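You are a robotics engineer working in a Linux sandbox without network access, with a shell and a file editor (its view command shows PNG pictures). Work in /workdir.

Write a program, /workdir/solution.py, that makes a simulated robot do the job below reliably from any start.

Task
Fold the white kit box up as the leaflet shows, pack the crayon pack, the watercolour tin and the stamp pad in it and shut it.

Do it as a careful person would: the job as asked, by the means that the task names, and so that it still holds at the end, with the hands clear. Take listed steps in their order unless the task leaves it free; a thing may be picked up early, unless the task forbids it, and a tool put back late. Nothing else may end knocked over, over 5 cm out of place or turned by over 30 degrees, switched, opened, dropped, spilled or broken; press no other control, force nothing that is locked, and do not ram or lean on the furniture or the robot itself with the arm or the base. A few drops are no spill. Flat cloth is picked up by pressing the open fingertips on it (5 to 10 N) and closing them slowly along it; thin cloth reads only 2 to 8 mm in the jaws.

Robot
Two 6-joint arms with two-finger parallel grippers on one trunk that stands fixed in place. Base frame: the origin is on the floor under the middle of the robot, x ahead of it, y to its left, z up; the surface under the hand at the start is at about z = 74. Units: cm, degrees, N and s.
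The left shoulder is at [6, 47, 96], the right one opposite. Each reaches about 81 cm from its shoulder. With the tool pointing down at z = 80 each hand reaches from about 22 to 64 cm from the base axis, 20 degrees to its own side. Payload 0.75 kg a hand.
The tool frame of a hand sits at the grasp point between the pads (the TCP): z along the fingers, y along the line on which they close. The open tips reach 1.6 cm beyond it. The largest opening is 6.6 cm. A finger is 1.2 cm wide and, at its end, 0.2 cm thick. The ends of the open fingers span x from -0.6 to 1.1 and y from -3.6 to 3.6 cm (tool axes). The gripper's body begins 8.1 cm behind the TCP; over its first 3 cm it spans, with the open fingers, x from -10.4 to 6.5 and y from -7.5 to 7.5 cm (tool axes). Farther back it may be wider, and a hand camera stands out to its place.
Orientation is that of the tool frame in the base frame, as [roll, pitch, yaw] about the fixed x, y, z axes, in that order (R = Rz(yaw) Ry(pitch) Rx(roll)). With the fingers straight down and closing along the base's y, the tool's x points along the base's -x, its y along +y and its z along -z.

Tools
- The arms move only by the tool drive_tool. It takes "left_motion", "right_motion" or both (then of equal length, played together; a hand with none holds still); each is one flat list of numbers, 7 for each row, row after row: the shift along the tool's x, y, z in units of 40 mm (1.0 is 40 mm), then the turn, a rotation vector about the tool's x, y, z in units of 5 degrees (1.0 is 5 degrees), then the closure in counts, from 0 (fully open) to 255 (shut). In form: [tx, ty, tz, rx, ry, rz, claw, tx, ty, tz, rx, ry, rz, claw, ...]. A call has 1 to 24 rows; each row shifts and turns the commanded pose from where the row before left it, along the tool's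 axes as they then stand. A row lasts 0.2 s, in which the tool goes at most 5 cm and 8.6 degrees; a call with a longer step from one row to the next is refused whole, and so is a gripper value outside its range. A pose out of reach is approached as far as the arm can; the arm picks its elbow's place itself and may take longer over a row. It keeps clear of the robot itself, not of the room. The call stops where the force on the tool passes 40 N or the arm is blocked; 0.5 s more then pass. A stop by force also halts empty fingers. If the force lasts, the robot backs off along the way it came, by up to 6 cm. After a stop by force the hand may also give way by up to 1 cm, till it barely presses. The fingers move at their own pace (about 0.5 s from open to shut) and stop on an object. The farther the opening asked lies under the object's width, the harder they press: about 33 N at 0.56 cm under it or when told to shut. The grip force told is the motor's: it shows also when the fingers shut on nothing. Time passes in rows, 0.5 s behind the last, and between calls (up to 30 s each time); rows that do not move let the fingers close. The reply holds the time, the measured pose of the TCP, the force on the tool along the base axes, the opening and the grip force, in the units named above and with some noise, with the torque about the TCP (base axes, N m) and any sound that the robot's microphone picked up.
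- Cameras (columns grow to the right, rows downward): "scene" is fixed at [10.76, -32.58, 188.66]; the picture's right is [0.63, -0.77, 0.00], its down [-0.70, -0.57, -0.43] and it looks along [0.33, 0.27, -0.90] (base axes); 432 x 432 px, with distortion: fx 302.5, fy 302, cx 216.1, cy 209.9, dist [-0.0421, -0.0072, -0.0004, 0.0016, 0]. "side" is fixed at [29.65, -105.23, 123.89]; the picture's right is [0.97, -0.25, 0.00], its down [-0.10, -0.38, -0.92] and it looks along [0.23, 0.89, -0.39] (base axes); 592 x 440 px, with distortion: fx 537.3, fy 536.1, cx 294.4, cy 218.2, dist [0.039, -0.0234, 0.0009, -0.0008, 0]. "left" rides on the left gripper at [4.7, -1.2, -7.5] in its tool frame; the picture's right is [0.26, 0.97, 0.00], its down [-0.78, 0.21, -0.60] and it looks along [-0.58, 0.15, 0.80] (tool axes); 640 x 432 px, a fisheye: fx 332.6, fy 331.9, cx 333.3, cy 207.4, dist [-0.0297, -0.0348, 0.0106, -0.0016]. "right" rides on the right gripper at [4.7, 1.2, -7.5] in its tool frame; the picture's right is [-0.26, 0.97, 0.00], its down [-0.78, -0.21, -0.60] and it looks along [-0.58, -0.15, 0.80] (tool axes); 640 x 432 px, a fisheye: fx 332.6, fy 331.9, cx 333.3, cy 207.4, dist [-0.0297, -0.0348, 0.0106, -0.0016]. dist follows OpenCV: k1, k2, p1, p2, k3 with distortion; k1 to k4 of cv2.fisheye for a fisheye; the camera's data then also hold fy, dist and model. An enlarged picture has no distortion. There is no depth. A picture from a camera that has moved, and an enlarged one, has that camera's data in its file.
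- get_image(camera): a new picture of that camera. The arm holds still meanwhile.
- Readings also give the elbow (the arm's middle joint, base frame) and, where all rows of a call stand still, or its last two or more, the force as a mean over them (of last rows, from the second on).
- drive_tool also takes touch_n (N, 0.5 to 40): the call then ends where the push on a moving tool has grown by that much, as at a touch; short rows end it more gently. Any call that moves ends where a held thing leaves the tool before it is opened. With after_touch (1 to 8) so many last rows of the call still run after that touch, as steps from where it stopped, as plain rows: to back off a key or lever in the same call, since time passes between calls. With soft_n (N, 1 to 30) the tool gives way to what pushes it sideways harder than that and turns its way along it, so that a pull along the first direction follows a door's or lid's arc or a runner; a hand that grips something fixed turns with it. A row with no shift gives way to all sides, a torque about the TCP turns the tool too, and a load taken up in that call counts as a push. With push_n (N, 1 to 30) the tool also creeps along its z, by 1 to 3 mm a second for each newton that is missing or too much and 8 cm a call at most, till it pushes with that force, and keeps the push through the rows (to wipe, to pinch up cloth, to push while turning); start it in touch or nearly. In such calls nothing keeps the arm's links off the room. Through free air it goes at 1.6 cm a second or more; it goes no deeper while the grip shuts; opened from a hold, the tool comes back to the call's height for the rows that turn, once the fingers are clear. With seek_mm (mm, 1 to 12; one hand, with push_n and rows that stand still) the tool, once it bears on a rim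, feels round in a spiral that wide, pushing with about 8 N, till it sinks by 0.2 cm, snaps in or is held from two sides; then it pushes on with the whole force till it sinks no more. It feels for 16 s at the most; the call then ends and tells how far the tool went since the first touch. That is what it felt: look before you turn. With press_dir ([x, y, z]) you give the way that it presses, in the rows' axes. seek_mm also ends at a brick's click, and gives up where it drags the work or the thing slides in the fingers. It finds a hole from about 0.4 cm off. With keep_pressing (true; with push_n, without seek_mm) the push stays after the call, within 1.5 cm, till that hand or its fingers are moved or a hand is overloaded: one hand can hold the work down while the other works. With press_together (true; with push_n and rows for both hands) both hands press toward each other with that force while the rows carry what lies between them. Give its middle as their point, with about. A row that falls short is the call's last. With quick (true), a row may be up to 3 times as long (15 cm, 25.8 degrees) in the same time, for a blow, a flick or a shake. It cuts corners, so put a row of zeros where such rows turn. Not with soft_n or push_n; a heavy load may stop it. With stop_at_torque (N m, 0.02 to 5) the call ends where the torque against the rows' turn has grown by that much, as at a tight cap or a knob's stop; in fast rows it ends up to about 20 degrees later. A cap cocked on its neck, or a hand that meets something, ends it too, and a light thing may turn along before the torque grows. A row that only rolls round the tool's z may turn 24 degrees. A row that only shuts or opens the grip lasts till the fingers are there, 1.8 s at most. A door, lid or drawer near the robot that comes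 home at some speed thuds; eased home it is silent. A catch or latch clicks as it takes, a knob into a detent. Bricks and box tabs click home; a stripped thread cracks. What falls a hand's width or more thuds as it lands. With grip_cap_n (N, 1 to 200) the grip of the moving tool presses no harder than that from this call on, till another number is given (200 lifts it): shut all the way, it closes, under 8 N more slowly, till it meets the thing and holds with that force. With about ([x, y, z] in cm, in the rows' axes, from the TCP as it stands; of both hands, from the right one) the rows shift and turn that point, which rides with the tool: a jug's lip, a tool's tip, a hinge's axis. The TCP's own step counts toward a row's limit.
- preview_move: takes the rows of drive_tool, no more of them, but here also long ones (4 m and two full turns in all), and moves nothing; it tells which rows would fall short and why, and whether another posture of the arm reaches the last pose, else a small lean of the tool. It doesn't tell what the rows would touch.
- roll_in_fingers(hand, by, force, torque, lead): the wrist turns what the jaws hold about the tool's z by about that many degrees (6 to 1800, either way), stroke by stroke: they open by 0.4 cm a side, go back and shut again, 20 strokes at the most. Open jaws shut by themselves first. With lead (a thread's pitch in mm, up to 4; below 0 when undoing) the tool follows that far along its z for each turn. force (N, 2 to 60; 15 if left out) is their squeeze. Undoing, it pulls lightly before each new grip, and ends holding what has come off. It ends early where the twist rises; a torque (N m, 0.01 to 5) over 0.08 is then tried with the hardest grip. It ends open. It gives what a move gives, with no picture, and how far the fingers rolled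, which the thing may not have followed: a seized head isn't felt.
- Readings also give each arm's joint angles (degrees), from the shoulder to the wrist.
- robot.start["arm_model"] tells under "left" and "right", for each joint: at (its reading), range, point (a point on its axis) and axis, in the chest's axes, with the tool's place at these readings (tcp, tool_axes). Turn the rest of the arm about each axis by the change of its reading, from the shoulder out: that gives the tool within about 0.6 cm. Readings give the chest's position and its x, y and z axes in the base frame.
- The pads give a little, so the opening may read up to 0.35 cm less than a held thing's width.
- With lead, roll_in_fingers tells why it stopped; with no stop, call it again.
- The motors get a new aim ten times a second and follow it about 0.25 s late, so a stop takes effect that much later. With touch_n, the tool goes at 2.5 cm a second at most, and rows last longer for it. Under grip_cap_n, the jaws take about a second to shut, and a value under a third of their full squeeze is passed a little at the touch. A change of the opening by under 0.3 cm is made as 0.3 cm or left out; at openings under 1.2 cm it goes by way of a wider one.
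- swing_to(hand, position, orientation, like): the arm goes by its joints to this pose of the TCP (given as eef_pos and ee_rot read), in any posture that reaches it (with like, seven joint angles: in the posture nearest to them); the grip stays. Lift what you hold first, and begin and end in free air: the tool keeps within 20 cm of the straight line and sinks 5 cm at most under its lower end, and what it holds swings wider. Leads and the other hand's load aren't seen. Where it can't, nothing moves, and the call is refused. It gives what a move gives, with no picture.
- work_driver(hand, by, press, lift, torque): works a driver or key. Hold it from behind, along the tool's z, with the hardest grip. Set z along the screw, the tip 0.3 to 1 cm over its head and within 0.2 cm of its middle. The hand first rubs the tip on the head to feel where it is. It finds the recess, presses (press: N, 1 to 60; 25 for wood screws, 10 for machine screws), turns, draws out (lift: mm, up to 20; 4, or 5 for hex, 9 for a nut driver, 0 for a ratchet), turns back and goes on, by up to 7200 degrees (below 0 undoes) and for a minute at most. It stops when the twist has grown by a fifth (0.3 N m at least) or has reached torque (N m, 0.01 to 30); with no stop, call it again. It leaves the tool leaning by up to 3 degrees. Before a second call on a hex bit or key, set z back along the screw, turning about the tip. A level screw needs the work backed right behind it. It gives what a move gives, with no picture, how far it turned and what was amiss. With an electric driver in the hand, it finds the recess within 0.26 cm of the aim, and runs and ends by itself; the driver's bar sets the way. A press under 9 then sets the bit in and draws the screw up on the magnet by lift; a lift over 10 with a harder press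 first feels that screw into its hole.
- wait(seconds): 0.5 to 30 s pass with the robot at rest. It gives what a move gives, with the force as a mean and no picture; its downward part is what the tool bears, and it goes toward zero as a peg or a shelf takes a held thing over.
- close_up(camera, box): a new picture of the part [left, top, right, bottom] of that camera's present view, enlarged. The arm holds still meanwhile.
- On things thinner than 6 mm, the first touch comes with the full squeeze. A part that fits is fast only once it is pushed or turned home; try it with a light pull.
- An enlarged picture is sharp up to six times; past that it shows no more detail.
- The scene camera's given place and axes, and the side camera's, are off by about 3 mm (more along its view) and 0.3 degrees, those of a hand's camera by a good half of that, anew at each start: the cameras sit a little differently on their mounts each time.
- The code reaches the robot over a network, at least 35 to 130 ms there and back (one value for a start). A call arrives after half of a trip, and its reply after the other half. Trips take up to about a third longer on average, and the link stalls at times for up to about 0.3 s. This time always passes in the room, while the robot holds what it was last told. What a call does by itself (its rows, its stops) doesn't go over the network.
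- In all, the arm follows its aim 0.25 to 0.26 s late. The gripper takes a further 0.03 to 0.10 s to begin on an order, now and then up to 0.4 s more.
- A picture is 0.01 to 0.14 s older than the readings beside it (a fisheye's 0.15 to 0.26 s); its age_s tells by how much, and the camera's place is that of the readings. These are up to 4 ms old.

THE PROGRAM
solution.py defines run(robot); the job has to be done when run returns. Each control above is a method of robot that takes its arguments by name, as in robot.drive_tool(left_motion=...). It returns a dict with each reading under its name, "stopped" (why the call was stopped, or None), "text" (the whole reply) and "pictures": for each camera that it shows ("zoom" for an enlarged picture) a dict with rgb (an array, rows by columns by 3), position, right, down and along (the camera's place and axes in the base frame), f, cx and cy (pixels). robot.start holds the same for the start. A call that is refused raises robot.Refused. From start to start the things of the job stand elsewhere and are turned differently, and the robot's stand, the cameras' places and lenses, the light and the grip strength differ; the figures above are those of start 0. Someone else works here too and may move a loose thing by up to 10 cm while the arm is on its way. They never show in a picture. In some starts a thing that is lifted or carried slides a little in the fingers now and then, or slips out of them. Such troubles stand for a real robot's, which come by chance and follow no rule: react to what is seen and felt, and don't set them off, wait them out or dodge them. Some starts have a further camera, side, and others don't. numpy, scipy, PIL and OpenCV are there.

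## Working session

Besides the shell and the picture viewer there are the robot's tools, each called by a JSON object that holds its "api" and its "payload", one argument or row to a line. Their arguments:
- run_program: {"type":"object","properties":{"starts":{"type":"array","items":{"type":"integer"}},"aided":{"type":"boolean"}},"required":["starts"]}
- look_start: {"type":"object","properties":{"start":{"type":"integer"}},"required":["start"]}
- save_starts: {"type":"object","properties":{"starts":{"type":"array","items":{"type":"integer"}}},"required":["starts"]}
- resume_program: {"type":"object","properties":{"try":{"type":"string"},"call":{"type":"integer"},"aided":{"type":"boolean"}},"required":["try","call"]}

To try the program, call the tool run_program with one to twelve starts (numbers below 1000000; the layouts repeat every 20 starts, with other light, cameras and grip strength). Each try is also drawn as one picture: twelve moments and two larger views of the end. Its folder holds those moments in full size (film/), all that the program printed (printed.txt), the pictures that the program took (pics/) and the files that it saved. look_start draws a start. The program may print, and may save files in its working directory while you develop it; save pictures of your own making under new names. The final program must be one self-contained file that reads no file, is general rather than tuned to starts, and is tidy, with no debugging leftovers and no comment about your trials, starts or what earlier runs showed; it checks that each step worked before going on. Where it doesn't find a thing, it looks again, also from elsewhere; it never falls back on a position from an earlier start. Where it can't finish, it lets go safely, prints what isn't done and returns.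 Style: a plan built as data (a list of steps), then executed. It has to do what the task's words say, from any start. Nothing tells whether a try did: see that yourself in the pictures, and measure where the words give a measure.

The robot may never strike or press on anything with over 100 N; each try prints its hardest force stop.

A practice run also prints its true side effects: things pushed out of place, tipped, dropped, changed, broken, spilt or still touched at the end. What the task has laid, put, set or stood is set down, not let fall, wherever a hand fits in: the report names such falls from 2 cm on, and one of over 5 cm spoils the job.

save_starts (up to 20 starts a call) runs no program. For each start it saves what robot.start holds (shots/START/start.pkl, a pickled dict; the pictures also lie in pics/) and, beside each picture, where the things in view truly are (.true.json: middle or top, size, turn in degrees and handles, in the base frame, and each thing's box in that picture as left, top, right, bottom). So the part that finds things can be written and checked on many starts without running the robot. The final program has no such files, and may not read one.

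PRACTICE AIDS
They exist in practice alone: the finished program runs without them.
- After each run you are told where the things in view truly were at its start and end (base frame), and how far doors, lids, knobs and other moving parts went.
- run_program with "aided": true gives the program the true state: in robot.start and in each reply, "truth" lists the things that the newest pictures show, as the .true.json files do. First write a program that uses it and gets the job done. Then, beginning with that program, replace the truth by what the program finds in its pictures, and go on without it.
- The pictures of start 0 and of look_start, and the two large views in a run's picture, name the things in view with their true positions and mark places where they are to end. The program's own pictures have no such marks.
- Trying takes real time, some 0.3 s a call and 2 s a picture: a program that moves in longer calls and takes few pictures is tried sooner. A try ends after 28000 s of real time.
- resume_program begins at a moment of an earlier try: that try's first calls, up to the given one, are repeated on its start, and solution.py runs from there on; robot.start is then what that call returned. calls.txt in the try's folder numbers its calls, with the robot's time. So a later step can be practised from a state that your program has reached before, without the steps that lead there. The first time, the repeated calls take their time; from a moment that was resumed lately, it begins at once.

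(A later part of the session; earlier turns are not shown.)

```bash
cd /workdir; ls; wc -l src/* dev/*; cat build.sh
```

```text
build.sh
dev
m.sh
o.sh
pics
runs
shots
solution.py
src
start0
tmp
v.sh
    222 src/a_geometry.py
    128 src/b_box.py
      0 src/c_vision.py
    259 src/d_arms.py
    582 src/e_steps.py
    112 src/f_plan.py
     18 dev/S.py
      0 dev/__pycache__
     82 dev/box.py
     41 dev/chain.py
    266 dev/ctl.py
     33 dev/dry.py
     46 dev/dry2.py
     23 dev/fitk.py
     75 dev/geo.py
    198 dev/hook.py
     21 dev/lib0.py
     51 dev/lid.py
     15 dev/mont.py
     53 dev/opt.py
     17 dev/ov.py
     14 dev/rect.py
     39 dev/scan.py
    131 dev/steps.py
   2426 total
#!/bin/bash
# ./build.sh                 final program
# ./build.sh MODE [pics=1] [last=N] [resume=RUN:MARK] [extra=FILE]   with the development hook (MODE truth|vision)
cd /workdir; cat src/a_geometry.py src/b_box.py src/c_vision.py src/d_arms.py src/e_steps.py src/f_plan.py > solution.py
[ -z "$1" ] && exit
mode=$1; shift; pics=0; last=99; resume=; extra=
for a in "$@"; do eval "$a"; done
cat dev/hook.py >> solution.py
echo "MODE, PICTURES, LAST, RESUME = '$mode', $pics, $last, None" >> solution.py
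if [ -n "$resume" ]; then r=$(ls -d /workdir/runs/${resume%%:*}* | head -1); k=${resume##*:}; [[ $k =~ ^[0-9]+$ ]] || k="'$k'"
  echo "RESUME = ('$r', $k)" >> solution.py; python3 -c "import pickle;print('$(basename $r)', 'call', pickle.load(open('$r/marks.pkl','rb'))[$k]['n'])"; fi
[ -n "$extra" ] && cat $extra >> solution.py
true
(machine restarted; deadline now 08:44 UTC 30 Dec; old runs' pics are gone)
Run 064: Nw pinch-fold 117 -> 66; nutcracker 152 -> rest only 69 (!).
Run 065: after restart the open-loop replay DIVERGED (no latch); old resume points useless. Replay of 350 calls took 15 min real.
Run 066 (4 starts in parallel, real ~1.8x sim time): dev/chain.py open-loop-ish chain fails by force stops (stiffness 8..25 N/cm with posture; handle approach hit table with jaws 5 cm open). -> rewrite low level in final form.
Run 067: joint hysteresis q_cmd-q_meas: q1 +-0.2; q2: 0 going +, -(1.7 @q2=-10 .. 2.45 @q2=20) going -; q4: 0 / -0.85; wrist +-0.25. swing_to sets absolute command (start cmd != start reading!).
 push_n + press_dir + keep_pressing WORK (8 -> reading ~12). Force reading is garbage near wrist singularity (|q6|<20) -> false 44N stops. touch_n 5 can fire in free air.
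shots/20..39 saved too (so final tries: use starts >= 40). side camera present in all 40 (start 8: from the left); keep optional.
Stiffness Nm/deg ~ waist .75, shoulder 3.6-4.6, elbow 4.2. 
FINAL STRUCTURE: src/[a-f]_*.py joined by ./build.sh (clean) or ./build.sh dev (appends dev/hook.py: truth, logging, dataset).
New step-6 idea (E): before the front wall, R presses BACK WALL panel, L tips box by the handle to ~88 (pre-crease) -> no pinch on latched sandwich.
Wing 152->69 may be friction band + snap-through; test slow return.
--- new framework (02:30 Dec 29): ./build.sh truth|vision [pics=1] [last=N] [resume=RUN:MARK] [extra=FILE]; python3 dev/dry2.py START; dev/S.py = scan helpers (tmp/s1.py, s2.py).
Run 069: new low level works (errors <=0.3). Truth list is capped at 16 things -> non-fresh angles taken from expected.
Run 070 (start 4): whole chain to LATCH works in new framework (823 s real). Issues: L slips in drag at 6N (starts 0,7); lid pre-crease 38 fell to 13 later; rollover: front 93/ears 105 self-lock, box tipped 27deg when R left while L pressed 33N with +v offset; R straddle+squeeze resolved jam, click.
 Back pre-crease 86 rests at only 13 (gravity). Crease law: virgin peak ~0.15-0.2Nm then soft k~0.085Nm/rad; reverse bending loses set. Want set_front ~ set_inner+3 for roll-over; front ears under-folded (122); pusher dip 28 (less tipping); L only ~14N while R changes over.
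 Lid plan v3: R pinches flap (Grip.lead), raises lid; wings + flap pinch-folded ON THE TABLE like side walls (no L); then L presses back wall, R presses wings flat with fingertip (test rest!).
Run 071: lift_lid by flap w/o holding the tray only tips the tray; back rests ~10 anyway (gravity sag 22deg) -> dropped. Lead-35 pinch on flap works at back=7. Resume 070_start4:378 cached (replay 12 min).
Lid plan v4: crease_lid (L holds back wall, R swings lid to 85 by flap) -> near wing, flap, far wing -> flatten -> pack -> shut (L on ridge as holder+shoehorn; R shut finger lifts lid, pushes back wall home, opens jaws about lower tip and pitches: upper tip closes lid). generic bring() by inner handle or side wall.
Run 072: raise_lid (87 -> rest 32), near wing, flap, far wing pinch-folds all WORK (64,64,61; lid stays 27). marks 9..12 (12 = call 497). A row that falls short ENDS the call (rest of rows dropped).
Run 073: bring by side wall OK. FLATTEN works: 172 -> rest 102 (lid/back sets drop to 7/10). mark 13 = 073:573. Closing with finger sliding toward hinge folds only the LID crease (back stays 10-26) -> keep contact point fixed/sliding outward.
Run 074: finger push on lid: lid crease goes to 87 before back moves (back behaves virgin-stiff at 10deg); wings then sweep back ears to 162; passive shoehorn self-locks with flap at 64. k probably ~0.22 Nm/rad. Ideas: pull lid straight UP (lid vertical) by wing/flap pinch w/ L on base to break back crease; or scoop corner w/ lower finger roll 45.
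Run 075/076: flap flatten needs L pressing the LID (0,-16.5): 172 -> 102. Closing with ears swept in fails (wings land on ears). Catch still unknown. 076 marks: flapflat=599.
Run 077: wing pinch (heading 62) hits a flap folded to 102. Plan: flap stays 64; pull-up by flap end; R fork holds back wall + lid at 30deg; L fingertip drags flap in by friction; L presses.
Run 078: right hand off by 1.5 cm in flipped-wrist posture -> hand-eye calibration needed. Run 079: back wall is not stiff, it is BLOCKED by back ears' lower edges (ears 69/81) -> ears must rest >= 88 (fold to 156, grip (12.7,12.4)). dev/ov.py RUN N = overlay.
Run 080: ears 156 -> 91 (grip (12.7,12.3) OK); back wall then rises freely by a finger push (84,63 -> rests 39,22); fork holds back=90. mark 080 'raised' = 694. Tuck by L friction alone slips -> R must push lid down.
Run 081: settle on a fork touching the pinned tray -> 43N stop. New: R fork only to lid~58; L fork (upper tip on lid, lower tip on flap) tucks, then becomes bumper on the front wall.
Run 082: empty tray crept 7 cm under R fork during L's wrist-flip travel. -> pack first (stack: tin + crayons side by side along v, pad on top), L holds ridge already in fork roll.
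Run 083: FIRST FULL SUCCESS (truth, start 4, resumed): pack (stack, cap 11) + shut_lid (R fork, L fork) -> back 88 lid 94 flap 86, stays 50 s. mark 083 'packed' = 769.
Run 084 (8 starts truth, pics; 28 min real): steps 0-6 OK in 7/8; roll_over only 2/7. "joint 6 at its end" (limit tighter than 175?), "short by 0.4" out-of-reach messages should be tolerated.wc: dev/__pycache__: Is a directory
```

```bash
cd /workdir; cat src/a_geometry.py src/b_box.py
```

```text
"""Fold the kit box, pack the three goods in it and shut it.

Lengths are in cm, angles in degrees, forces in N. The file holds, in this order: the geometry
of the robot and of the box, the vision, the arm control, the steps and the plan.
"""
import itertools
import re
from collections import namedtuple
from functools import lru_cache

import cv2
import numpy as np
from scipy.spatial import ConvexHull
from scipy.spatial.transform import Rotation


class Setback(Exception):
    """A step did not go as planned; the hands let go and it is tried afresh."""


# ---------------------------------------------------------------- basic geometry

X, Y, Z = np.eye(3)
TABLE = 74.0
LEFT, RIGHT = HANDS = ("left", "right")


def unit(vector):
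    return np.asarray(vector, float) / np.linalg.norm(vector)


def from_rotvec(radians):
    return cv2.Rodrigues(np.asarray(radians, float))[0]


def to_rotvec(matrix):
    return Rotation.from_matrix(matrix).as_rotvec()


def rot(axis, degrees):
    return from_rotvec(unit(axis) * np.radians(degrees))


def wrap(degrees):
    return (degrees + 180) % 360 - 180


def angle_between(first, second):
    return np.degrees(np.linalg.norm(to_rotvec(first.T @ second)))


def corners(xs, ys, zs):
    return np.array(list(itertools.product(xs, ys, zs)), float)


def along(start, end, spacing):
    """Points from start to end, both included, at most `spacing` apart."""
    return np.linspace(start, end, int(np.linalg.norm(np.subtract(end, start)) / spacing) + 2)


# ---------------------------------------------------------------- the robot

OPEN = 6.6
TIP = np.array([0.3, 0.0, 1.6])
SHOULDER = {LEFT: np.array([6.0, 47.0, 96.0]), RIGHT: np.array([6.0, -47.0, 96.0])}
MIRROR = {LEFT: -1, RIGHT: 1}
UPPER_ARM, ELBOW_BEND, FOREARM, HAND = 30.594, 11.31, 30.0, 20.0
JOINT_MIN = np.array([-175, -104, 2, -175, -105, -175])
JOINT_MAX = np.array([175, 70, 178, 175, 126, 175])
FINGER = np.vstack([corners([-0.2, 0.85], [0, 0.2], [1.6]), corners([-2.6, 1.9], [0, 1.9], [-3.2]),
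                    corners([3.1], [0.4, 2.7], [-5.0, -6.5]), corners([-3.7], [0, 2.7], [-6.5, -8.2]),
                    corners([1.5], [0, 2.7], [-8.2])])


class Pose(namedtuple("Pose", "p R opening")):
    """Place and axes of a tool, and the opening of its jaws."""

    @property
    def tip(self):
        return self.p + self.R @ TIP

    def shifted(self, by):
        return self._replace(p=self.p + by)

    def backed(self, distance):
        return self.shifted(-distance * self.R[:, 2])

    def opened(self, opening):
        return self._replace(opening=opening)

    def toward(self, other, share):
        turn = from_rotvec(to_rotvec(self.R.T @ other.R) * share)
        return Pose(self.p + (other.p - self.p) * share, self.R @ turn,
                    self.opening + (other.opening - self.opening) * share)


def tool_at(point, axes, opening=0.0, spot=TIP):
    """The pose that puts a spot of the tool, by default the fingertips' middle, at a point."""
    return Pose(np.asarray(point, float) - axes @ spot, axes, opening)


def tool_axes(pointing, closing):
    z = unit(pointing)
    y = unit(closing - z * (closing @ z))
    return np.column_stack([np.cross(y, z), y, z])


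def aim(heading, dip, roll=0):
    """Axes of a tool pointing `dip` below a heading; at roll 0 its jaws close level."""
    return rot(Z, heading) @ rot(Y, 90 + dip) @ rot(Z, roll)


def forward(hand, q):
    """TCP, tool axes, wrist and elbow at the six joint angles q."""
    sign = MIRROR[hand]
    waist = rot(Z, sign * q[0])
    elbow = SHOULDER[hand] + waist @ rot(Y, q[1] + ELBOW_BEND)[:, 2] * UPPER_ARM
    forearm = waist @ rot(Y, q[1] + q[2])
    wrist = elbow + forearm[:, 2] * FOREARM
    axes = forearm @ rot(Z, sign * q[3]) @ rot(Y, q[4]) @ rot(Z, sign * q[5])
    return wrist + axes[:, 2] * HAND, axes, wrist, elbow


def postures(hand, pose):
    """The two sets of joint angles that give a pose (none beyond reach), limits not heeded."""
    sign = MIRROR[hand]
    wrist = pose.p - pose.R[:, 2] * HAND - SHOULDER[hand]
    cosine = (wrist @ wrist - UPPER_ARM ** 2 - FOREARM ** 2) / (2 * UPPER_ARM * FOREARM)
    if cosine > 1:
        return []
    bend = np.arccos(cosine)
    lean = (np.arctan2(np.hypot(wrist[0], wrist[1]), wrist[2])
            - np.arctan2(FOREARM * np.sin(bend), UPPER_ARM + FOREARM * np.cos(bend)))
    heading, lean, bend = np.degrees([np.arctan2(wrist[1], wrist[0]), lean, bend])
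    m = (rot(Z, heading) @ rot(Y, lean + bend)).T @ pose.R
    roll, pitch, spin = np.degrees([np.arctan2(m[1, 2], m[0, 2]), np.arccos(np.clip(m[2, 2], -1, 1)),
                                    np.arctan2(m[2, 1], -m[2, 0])])
    arm = [sign * heading, lean - ELBOW_BEND, bend + ELBOW_BEND]
    return [np.array(arm + [sign * roll, pitch, sign * spin]),
            np.array(arm + [wrap(sign * roll + 180), -pitch, wrap(sign * spin + 180)])]


def follow(hand, way, q):
    """Joint angles along a way that is begun near q, or None where it is out of reach."""
    track = []
    for pose in way:
        choices = [q + wrap(choice - q) for choice in postures(hand, pose) if choice[4] * q[4] > 0]
        if not choices:
            return None
        q = choices[0]
        track.append(q)
    return np.array(track)


def jacobian(hand, q):
    """Metres that the TCP goes for each radian of each joint."""
    here = forward(hand, q)[0]
    return np.column_stack([forward(hand, q + step)[0] - here for step in np.eye(6) * 0.01]) / np.radians(1)


Solid = namedtuple("Solid", "planes points")


def solid(vertices):
    hull = ConvexHull(vertices)
    edges = {tuple(sorted(pair)) for face in hull.simplices for pair in itertools.combinations(face, 2)}
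    points = np.vstack([along(vertices[a], vertices[b], 1.2) for a, b in edges])
    return Solid(np.unique(hull.equations.round(4), axis=0), np.unique(points.round(1), axis=0))


@lru_cache(maxsize=None)
def hand_solids(hand, opening):
    """Convex parts of a hand in its tool frame: the two fingers, then the body and the cameras."""
    finger = FINGER + [0, opening / 2, 0]
    camera = 1.2 * MIRROR[hand]
    return [solid(part) for part in (
        finger, finger * [1, -1, 1],
        corners([-3.2, 1.6], [-7.5, 7.5], [-7.2, -10.6]),
        corners([-3.2, 3.2], [-3.0, 3.0], [-10.6, -23.0]),
        corners([-11.2, -6.3], [-2.2, 2.2], [-9.8, -14.0]),
        corners([3.9, 6.4], [camera - 1.1, camera + 1.1], [-7.2, -9.6]))]


WHOLE_HAND, BODY_ONLY = slice(None), slice(2, None)


def hand_points(hand, pose, parts=WHOLE_HAND):
    solids = hand_solids(hand, round(pose.opening * 4) / 4)[parts]
    return np.vstack([part.points for part in solids]) @ pose.R.T + pose.p


def hand_gap(hand, pose, points, parts=WHOLE_HAND):
    """About how far the nearest of some points is from a hand; negative inside it."""
    local = (points - pose.p) @ pose.R
    return min((local @ part.planes[:, :3].T + part.planes[:, 3]).max(1).min()
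               for part in hand_solids(hand, round(pose.opening * 4) / 4)[parts])


def forearm_points(hand, pose):
    choices = postures(hand, pose)
    return along(*forward(hand, choices[0])[2:], 3.0) if choices else pose.p[None]


def arms_gap(poses):
    """Room between the two arms."""
    gaps = []
    for hand, other in (HANDS, HANDS[::-1]):
        gaps.append(hand_gap(hand, poses[hand], hand_points(other, poses[other])))
        gaps.append(hand_gap(hand, poses[hand], forearm_points(other, poses[other])) - 3.0)
    return min(gaps)


# Lower and upper corners of the space that hands and box stay out of: the robot's stand, and
# the back and the left end of the table, where other things are kept.
STAND = ([-40, -70, 81.5], [18, 70, 83.3])
BACK_OF_TABLE = [([64, -18, 70], [95, 22, 85]), ([64, -60, 70], [95, -17, 98])]
LEFT_END = ([26, 21, 70], [66, 45, 76.6])
KEEP_OUT = [STAND, *BACK_OF_TABLE, LEFT_END]


def room_gap(points, zones=KEEP_OUT):
    return min(np.maximum(low - points, points - high).max(1).min() for low, high in zones)


# ---------------------------------------------------------------- the box
# The flat blank has axes u and v: the base lies at the origin, the front wall toward +v, the lid
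# toward -v, the "near" side toward -u. Every other panel hangs on its parent by a crease.

CARD = 0.27
Panel = namedtuple("Panel", "parent pivot axis outline")


def mirrored(half):
    return half + [(-u, v) for u, v in half[::-1]]


def blank_panels():
    panels = {
        "base": Panel(None, (0, 0), (1, 0), mirrored([(9.4, -8.15), (9.4, 8.15)])),
        "front": Panel("base", (0, 8.15), (1, 0), mirrored([(9.4, 8.15), (9.4, 13.46)])),
        "top": Panel("front", (0, 13.46), (1, 0), mirrored([(9.1, 13.46), (9.1, 14.12)])),
        "inner": Panel("top", (0, 14.12), (1, 0), mirrored([(9.1, 14.12), (8.9, 19.1)])),
        "back": Panel("base", (0, -8.15), (-1, 0), mirrored([(9.3, -8.15), (9.3, -13.47)])),
        "lid": Panel("back", (0, -13.47), (-1, 0), mirrored([(8.95, -13.47), (8.95, -28.75)])),
        "flap": Panel("lid", (0, -28.75), (-1, 0), mirrored([(8.6, -28.75), (7.3, -33.4)]))}
    side = [(9.4, -7.85), (14.72, -7.85), (14.72, 7.85), (9.4, 7.85)]
    ear = [(9.65, 7.82), (14.6, 7.82), (14.6, 11.7), (13.5, 13.7), (9.65, 13.7)]
    wing = [(8.95, -14.1), (11.6, -15.6), (13.55, -19.0), (13.55, -26.5), (8.95, -28.1)]
    for name, s in (("near", -1), ("far", 1)):
        panels[name] = Panel("base", (9.4 * s, 0), (0, -s), [(u * s, v) for u, v in side])
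        for end, t in (("front", 1), ("back", -1)):
            panels[f"{name} {end} ear"] = Panel(name, (0, 7.82 * t), (t, 0), [(u * s, v * t) for u, v in ear])
        panels[f"{name} wing"] = Panel("lid", (8.95 * s, 0), (0, -s), [(u * s, v) for u, v in wing])
    return panels


PANELS = blank_panels()
CREASES = list(PANELS)[1:]
EARS = [name for name in PANELS if name.endswith(" ear")]
WINGS = ["near wing", "far wing"]


def side_of(panel):
    return -1 if panel.startswith("near") else 1


def spread_over(outline):
    """Points on the border and over the face of a flat outline."""
    ring = np.array(outline, np.float32)
    points = [p for a, b in zip(ring, np.roll(ring, -1, 0)) for p in along(a, b, 1.0)[:-1]]
    grid = itertools.product(*(np.arange(low + 0.9, high, 1.8) for low, high in zip(ring.min(0), ring.max(0))))
    points += [p for p in grid if cv2.pointPolygonTest(ring, (float(p[0]), float(p[1])), False) > 0]
    return np.array([(u, v, 0.0) for u, v in points])


PANEL_POINTS = {name: spread_over(panel.outline) for name, panel in PANELS.items()}


class Box:
    """A state of the box: middle and axes of its base, and the angle of every crease."""

    def __init__(self, middle, axes, angles=None):
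        self.middle, self.axes = np.array(middle, float), axes
        self.angles = {**dict.fromkeys(CREASES, 0.0), **(angles or {})}
        self.frames = {"base": (axes, self.middle)}

    def __call__(self, u, v, z=0.0):
        return self.point("base", u, v, z)

    @property
    def heading(self):
        return np.degrees(np.arctan2(self.axes[1, 0], self.axes[0, 0]))

    @property
    def place(self):
        return self.middle[0], self.middle[1], self.heading

    def frame(self, name):
        """Axes and origin that take flat coordinates on a panel into the room."""
        if name not in self.frames:
            panel = PANELS[name]
            axes, origin = self.frame(panel.parent)
            turn, pivot = rot([*panel.axis, 0], self.angles[name]), np.array([*panel.pivot, 0.0])
            self.frames[name] = axes @ turn, origin + axes @ (pivot - turn @ pivot)
        return self.frames[name]

    def point(self, name, u, v, z=0.0):
        axes, origin = self.frame(name)
        return origin + axes @ [u, v, z]

    def local(self, point, name="base"):
        axes, origin = self.frame(name)
        return (point - origin) @ axes

    def direction(self, u, v, z=0.0):
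        return self.axes @ [u, v, z]

    def points(self, names=PANELS):
        return np.vstack([PANEL_POINTS[name] @ self.frame(name)[0].T + self.frame(name)[1] for name in names])

    def folded(self, angles=None, **more):
        return Box(self.middle, self.axes, {**self.angles, **(angles or {}), **more})

    def placed(self, x, y, heading, lift=0.0):
        return Box([x, y, TABLE + CARD / 2 + lift], rot(Z, heading), self.angles)

    def turned(self, axis, degrees, about):
        turn = rot(axis, degrees)
        return Box(about + turn @ (self.middle - about), turn @ self.axes, self.angles)

    def toward(self, other, share):
        turn = from_rotvec(to_rotvec(other.axes @ self.axes.T) * share)
        return Box(self.middle + (other.middle - self.middle) * share, turn @ self.axes,
                   {name: angle + (other.angles[name] - angle) * share for name, angle in self.angles.items()})

    def until(self, other, count):
        """The states that lead from this one to another."""
        return [self.toward(other, (i + 1) / count) for i in range(count)]


FLAT = Box([0, 0, TABLE + CARD / 2], np.eye(3))


# ---------------------------------------------------------------- the goods

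Goods = namedtuple("Goods", "name size hue")
CRAYONS = Goods("crayon pack", (9.6, 5.2, 1.6), 48)
TIN = Goods("watercolour tin", (11.2, 5.0, 1.7), 220)
PAD = Goods("stamp pad", (7.8, 5.2, 1.8), 0)
Lying = namedtuple("Lying", "middle heading")
```

```bash
cd /workdir; cat src/d_arms.py
```

```text
# ---------------------------------------------------------------- the arms

STIFFNESS = np.array([0.75, 4.0, 4.2, 2.0, 3.0, 2.0])  # N m for each degree that a joint trails
PARKED = {LEFT: tool_at([31, 28, 96], aim(-62, 58), OPEN), RIGHT: tool_at([28, -36, 99], aim(55, 60), OPEN)}


def other_hand(hand):
    return LEFT if hand == RIGHT else RIGHT


def play_limits(q):
    """How far each joint's aim must lead, moving backward and forward, to overcome its friction."""
    shoulder = np.interp(q[1], [-10, 20, 60], [1.65, 2.35, 2.7])
    return np.array([-0.18, -shoulder, -0.85, -0.2, -0.3, -0.2]), np.array([0.22, 0.0, 0.0, 0.2, 0.2, 0.2])


def track_ease(track):
    """How well a track of joint angles keeps off the limits and the singular postures; 1 is ample."""
    if track is None:
        return -9.0
    return min(np.minimum(track - JOINT_MIN, JOINT_MAX - track).min() / 10, (np.abs(track[:, 4]).min() - 4) / 18,
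               (track[:, 2].min() - ELBOW_BEND - 8) / 15)


def best_posture(hand, way):
    """The ease of a way and the joint angles at its start from which it is easiest."""
    options = [(min(track_ease(follow(hand, way, q)), 1.0) - 0.3 * (q[4] < 0), q) for q in postures(hand, way[0])]
    return max(options, key=lambda option: option[0], default=(-9.0, None))


def way_ease(hand, way, boxes=(), zones=KEEP_OUT):
    """How comfortable a way is, given the box's state at each of its poses; 1 is ample, 0 too tight."""
    ease = best_posture(hand, way)[0]
    if ease > -1:
        ease = min(ease, *(room_gap(hand_points(hand, pose), zones) / 1.5 for pose in way),
                   *(hand_points(hand, pose, BODY_ONLY)[:, 2].min() - TABLE for pose in way),
                   *(hand_gap(hand, pose, box.points(), BODY_ONLY) for pose, box in zip(way, boxes)))
    return ease


class Arm:
    """What is asked of one arm, and what has been sent to get it there."""

    def __init__(self, hand):
        self.hand = hand
        self.q = np.zeros(6)       # the joint readings that are wanted
        self.opening = OPEN
        self.error = np.zeros(6)   # true joint angles less their readings, as its camera tells
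        self.force = np.zeros(3)   # the force that the tool is to press with
        self.strain = np.zeros(6)  # the wanted angles plus the deflection that gives this force
        self.play = np.zeros(6)
        self.sent = None

    @property
    def pose(self):
        return Pose(*forward(self.hand, self.q + self.error)[:2], self.opening)

    def row(self, q, opening):
        """The row of drive_tool that brings the readings to q in spite of friction and load."""
        strain = q + jacobian(self.hand, q).T @ self.force / STIFFNESS if self.force.any() else q
        self.play = np.clip(self.play + 5 * (strain - self.strain), *play_limits(q))
        self.q, self.opening, self.strain = q, opening, strain
        place, axes = forward(self.hand, strain + self.play)[:2]
        shift, turn = self.sent.R.T @ (place - self.sent.p), to_rotvec(self.sent.R.T @ axes)
        share = min(1.0, 4.9 / (np.linalg.norm(shift) + 1e-9), np.radians(8.5) / (np.linalg.norm(turn) + 1e-9))
        self.sent = self.sent.toward(Pose(place, axes, opening), share)
        return [*(shift * share / 4), *(np.degrees(turn) * share / 5), 255 * (1 - np.clip(opening / OPEN, 0, 1))]


class Arms:
    """Moves the hands through true poses and keeps the robot's latest readings."""

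    def __init__(self, robot):
        self.robot, self.readings = robot, robot.start
        self.arm = {hand: Arm(hand) for hand in HANDS}
        self.clicks = 0
        for hand in HANDS:
            self.arm[hand].opening = self.width(hand)
            self.accept_readings(hand)

    def call(self, tool, **arguments):
        try:
            self.readings = getattr(self.robot, tool)(**arguments)
        except self.robot.Refused as refusal:
            raise Setback(f"{tool} was refused: {refusal}") from refusal
        self.clicks += str(self.readings.get("heard")).count("click")
        return self.readings

    def pose(self, hand):
        return self.arm[hand].pose

    def width(self, hand):
        return self.readings[f"{hand}_width"]

    def read_pose(self, hand):
        axes = Rotation.from_euler("xyz", self.readings[f"{hand}_ee_rot"], degrees=True).as_matrix()
        return Pose(np.array(self.readings[f"{hand}_eef_pos"]), axes, self.width(hand))

    def read_joints(self, hand):
        q = np.delete(self.readings[f"{hand}_joint angles"], 2)
        exact = follow(hand, [self.read_pose(hand)], q) if abs(q[4]) > 8 else None
        return q if exact is None else exact[0]

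    def reached(self, hand):
        """The true pose that the readings stand for."""
        return Pose(*forward(hand, self.read_joints(hand) + self.arm[hand].error)[:2], self.width(hand))

    def accept_readings(self, hand):
        """Go on from where the arm is, as the robot does after a stop."""
        arm = self.arm[hand]
        arm.q = arm.strain = self.read_joints(hand)
        arm.sent, arm.play, arm.force = self.read_pose(hand), np.zeros(6), np.zeros(3)

    def play(self, tracks, **options):
        """Send tracks of (joint readings, opening) to one arm or, in step, to both."""
        while any(tracks.values()):
            rows = {f"{hand}_motion": [float(x) for q, opening in track[:24] for x in self.arm[hand].row(q, opening)]
                    for hand, track in tracks.items()}
            reply = self.call("drive_tool", **rows, **options)
            stopped, done = reply["stopped"] or "", 24
            if "held thing left" in stopped:
                # A springy panel gives this report too, so the steps judge by the jaws' width.
                row = re.search(r"row (\d+)", stopped)
                count = len(next(iter(tracks.values())))
                done = min(int(row.group(1)) - 1 if row else 23, count - 1)
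                for hand, arm in self.arm.items():
                    arm.sent = self.read_pose(hand)
                    tracks.setdefault(hand, [(arm.q, arm.opening)] * count)
            elif stopped:
                for hand in HANDS:
                    self.accept_readings(hand)
                raise Setback(stopped.split("(the readings")[0])
            elif "out of reach" in reply["text"]:
                for hand in tracks:
                    self.accept_readings(hand)
                raise Setback("a pose is out of reach")
            tracks = {hand: track[done:] for hand, track in tracks.items()}

    def move(self, ways, pace=2.8, **options):
        """Take one hand, or both in step, through lists of poses, `pace` cm in each row."""
        tracks = {hand: [] for hand in ways}
        last = {hand: self.pose(hand) for hand in ways}
        joints = {hand: self.arm[hand].q + self.arm[hand].error for hand in ways}
        for goals in zip(*ways.values()):
            goals = dict(zip(ways, goals))
            length = max(max(np.linalg.norm(goal.p - last[hand].p) / pace,
                             angle_between(last[hand].R, goal.R) / min(6.0, 3 * pace)) for hand, goal in goals.items())
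            count = max(1, int(np.ceil(length - 1e-3)))
            for count in (count, 2 * count, 4 * count):
                legs = {hand: [last[hand].toward(goal, (i + 1) / count) for i in range(count)]
                        for hand, goal in goals.items()}
                angles = {hand: follow(hand, leg, joints[hand]) for hand, leg in legs.items()}
                for hand, q in angles.items():
                    if q is None or (q < JOINT_MIN).any() or (q > JOINT_MAX).any():
                        raise Setback(f"a way is beyond the {hand} arm's joints")
                if max(np.abs(np.diff([joints[hand], *q], axis=0)).max() for hand, q in angles.items()) < 18:
                    break
            for hand, leg in legs.items():
                tracks[hand] += [(q - self.arm[hand].error, pose.opening) for q, pose in zip(angles[hand], leg)]
                last[hand], joints[hand] = leg[-1], angles[hand][-1]
        self.play(tracks, **options)

    def go(self, hand, *way, **options):
        self.move({hand: way}, **options)

    def settle(self, goals):
        """Bring free hands to their poses, and make good what the readings show to be missing."""
        self.move({hand: [goal] for hand, goal in goals.items()}, pace=2.0)
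        missing = {hand: goal.tip - self.reached(hand).tip for hand, goal in goals.items()}
        if max(np.linalg.norm(miss) for miss in missing.values()) > 0.25:
            self.move({hand: [goals[hand].shifted(np.clip(miss, -1, 1))] for hand, miss in missing.items()})

    def jaws(self, hands, opening, **options):
        self.play({hand: [(self.arm[hand].q, opening)] * 2 for hand in hands}, **options)

    def wait(self, seconds):
        self.call("wait", seconds=seconds)

    def bear(self, forces):
        """Press down with these forces from the height at which the tools now stand."""
        ways = {}
        for hand, force in forces.items():
            self.arm[hand].force = -Z * force
            ways[hand] = [self.pose(hand).shifted(Z * (self.reached(hand).tip - self.pose(hand).tip)[2])]
        self.move(ways)

    def press(self, goals, force):
        """Land with the fingertips at the goals and keep pressing down there."""
        self.move({hand: [goal.shifted(Z * 1.5)] for hand, goal in goals.items()})
        self.move({hand: [goal] for hand, goal in goals.items()}, pace=0.8)
        for _ in range(4):
            before = [self.reached(hand).tip[2] for hand in goals]
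            self.bear(dict.fromkeys(goals, force))
            if max(height - self.reached(hand).tip[2] for hand, height in zip(goals, before)) < 0.15:
                break

    def lift(self, hands, height):
        """Stop pressing and rise straight up."""
        for hand in hands:
            self.arm[hand].force = np.zeros(3)
        self.move({hand: [self.reached(hand).opened(self.arm[hand].opening).shifted(Z * up) for up in (0.2, height)]
                   for hand in hands}, pace=2.0)

    def swing(self, hand, q):
        """Go to the joint readings q by swing_to, which also fixes the commanded pose outright."""
        arm = self.arm[hand]
        place, axes = forward(hand, q)[:2]
        reply = self.call("swing_to", hand=hand, position=place.tolist(), like=np.insert(q, 2, 0).tolist(),
                          orientation=Rotation.from_matrix(axes).as_euler("xyz", degrees=True).tolist())
        self.accept_readings(hand)
        if reply["stopped"]:
            raise Setback(reply["stopped"])
        arm.sent, arm.play = Pose(place, axes, arm.opening), np.clip(q - arm.q, *play_limits(q))

    def free_gap(self, hand, pose, cloud):
        """Room round a travelling hand: to the table, the keep-out zones, the box and the other arm."""
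        points = hand_points(hand, pose)
        return min(room_gap(points), points[:, 2].min() - TABLE, hand_gap(hand, pose, cloud),
                   arms_gap({hand: pose, other_hand(hand): self.pose(other_hand(hand))}) - 1.5)

    def travel(self, hand, goal, box, q=None):
        """Go through free air to a pose, by the joints, over the box if need be."""
        arm, cloud = self.arm[hand], box.points()
        start = arm.q + arm.error
        q = best_posture(hand, [goal])[1] if q is None else q
        if q is None:
            raise Setback("a pose is out of reach")
        if start[4] * q[4] < 0:
            high = PARKED[hand].shifted(Z * 8)
            before, after = postures(hand, high)[::1 if start[4] > 0 else -1]
            before, after = (np.clip(joints, JOINT_MIN + 40, JOINT_MAX - 40) for joints in (before, after))
            self.travel(hand, Pose(*forward(hand, before)[:2], goal.opening), box, before)
            self.swing(hand, after)
            start = arm.q + arm.error
        here = arm.pose
        needed = min(2.5, *(self.free_gap(hand, pose.opened(goal.opening), cloud) - 0.3 for pose in (here, goal)))
        best = (-99, None)
        for rise, back in ((0, 0), (5, 0), (5, 4), (10, 0), (10, 4), (16, 0), (16, 4), (24, 0)):
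            top = max(here.p[2], goal.p[2]) + rise
            vias = [follow(hand, [pose.backed(back).shifted(Z * min(top - pose.p[2], rise + 8))], joints)
                    for pose, joints in ((here, start), (goal, q))] if rise else []
            stops = [start, *(via[0] for via in vias if track_ease(via) > 0), q]
            track = np.vstack([np.linspace(a, b, 2 + int(max(
                np.abs(b - a).sum() / 11, np.abs(b - a).max() / 5.5,
                np.linalg.norm(forward(hand, a)[0] - forward(hand, b)[0]) / 2.6)))[1:] for a, b in zip(stops, stops[1:])])
            gap = min(self.free_gap(hand, Pose(*forward(hand, joints)[:2], goal.opening), cloud) for joints in track[::2])
            best = max(best, (gap, track), key=lambda option: option[0])
            if gap >= needed:
                break
        if best[0] < min(needed, 0.0) - 0.5:
            raise Setback(f"no free way for the {hand} hand")
        self.play({hand: [(joints - arm.error, goal.opening) for joints in best[1]]})

    def park(self, hand, box):
        if np.linalg.norm(self.pose(hand).p - PARKED[hand].p) > 3 or angle_between(self.pose(hand).R, PARKED[hand].R) > 20:
            self.travel(hand, PARKED[hand], box)
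            self.swing(hand, self.arm[hand].q)
```

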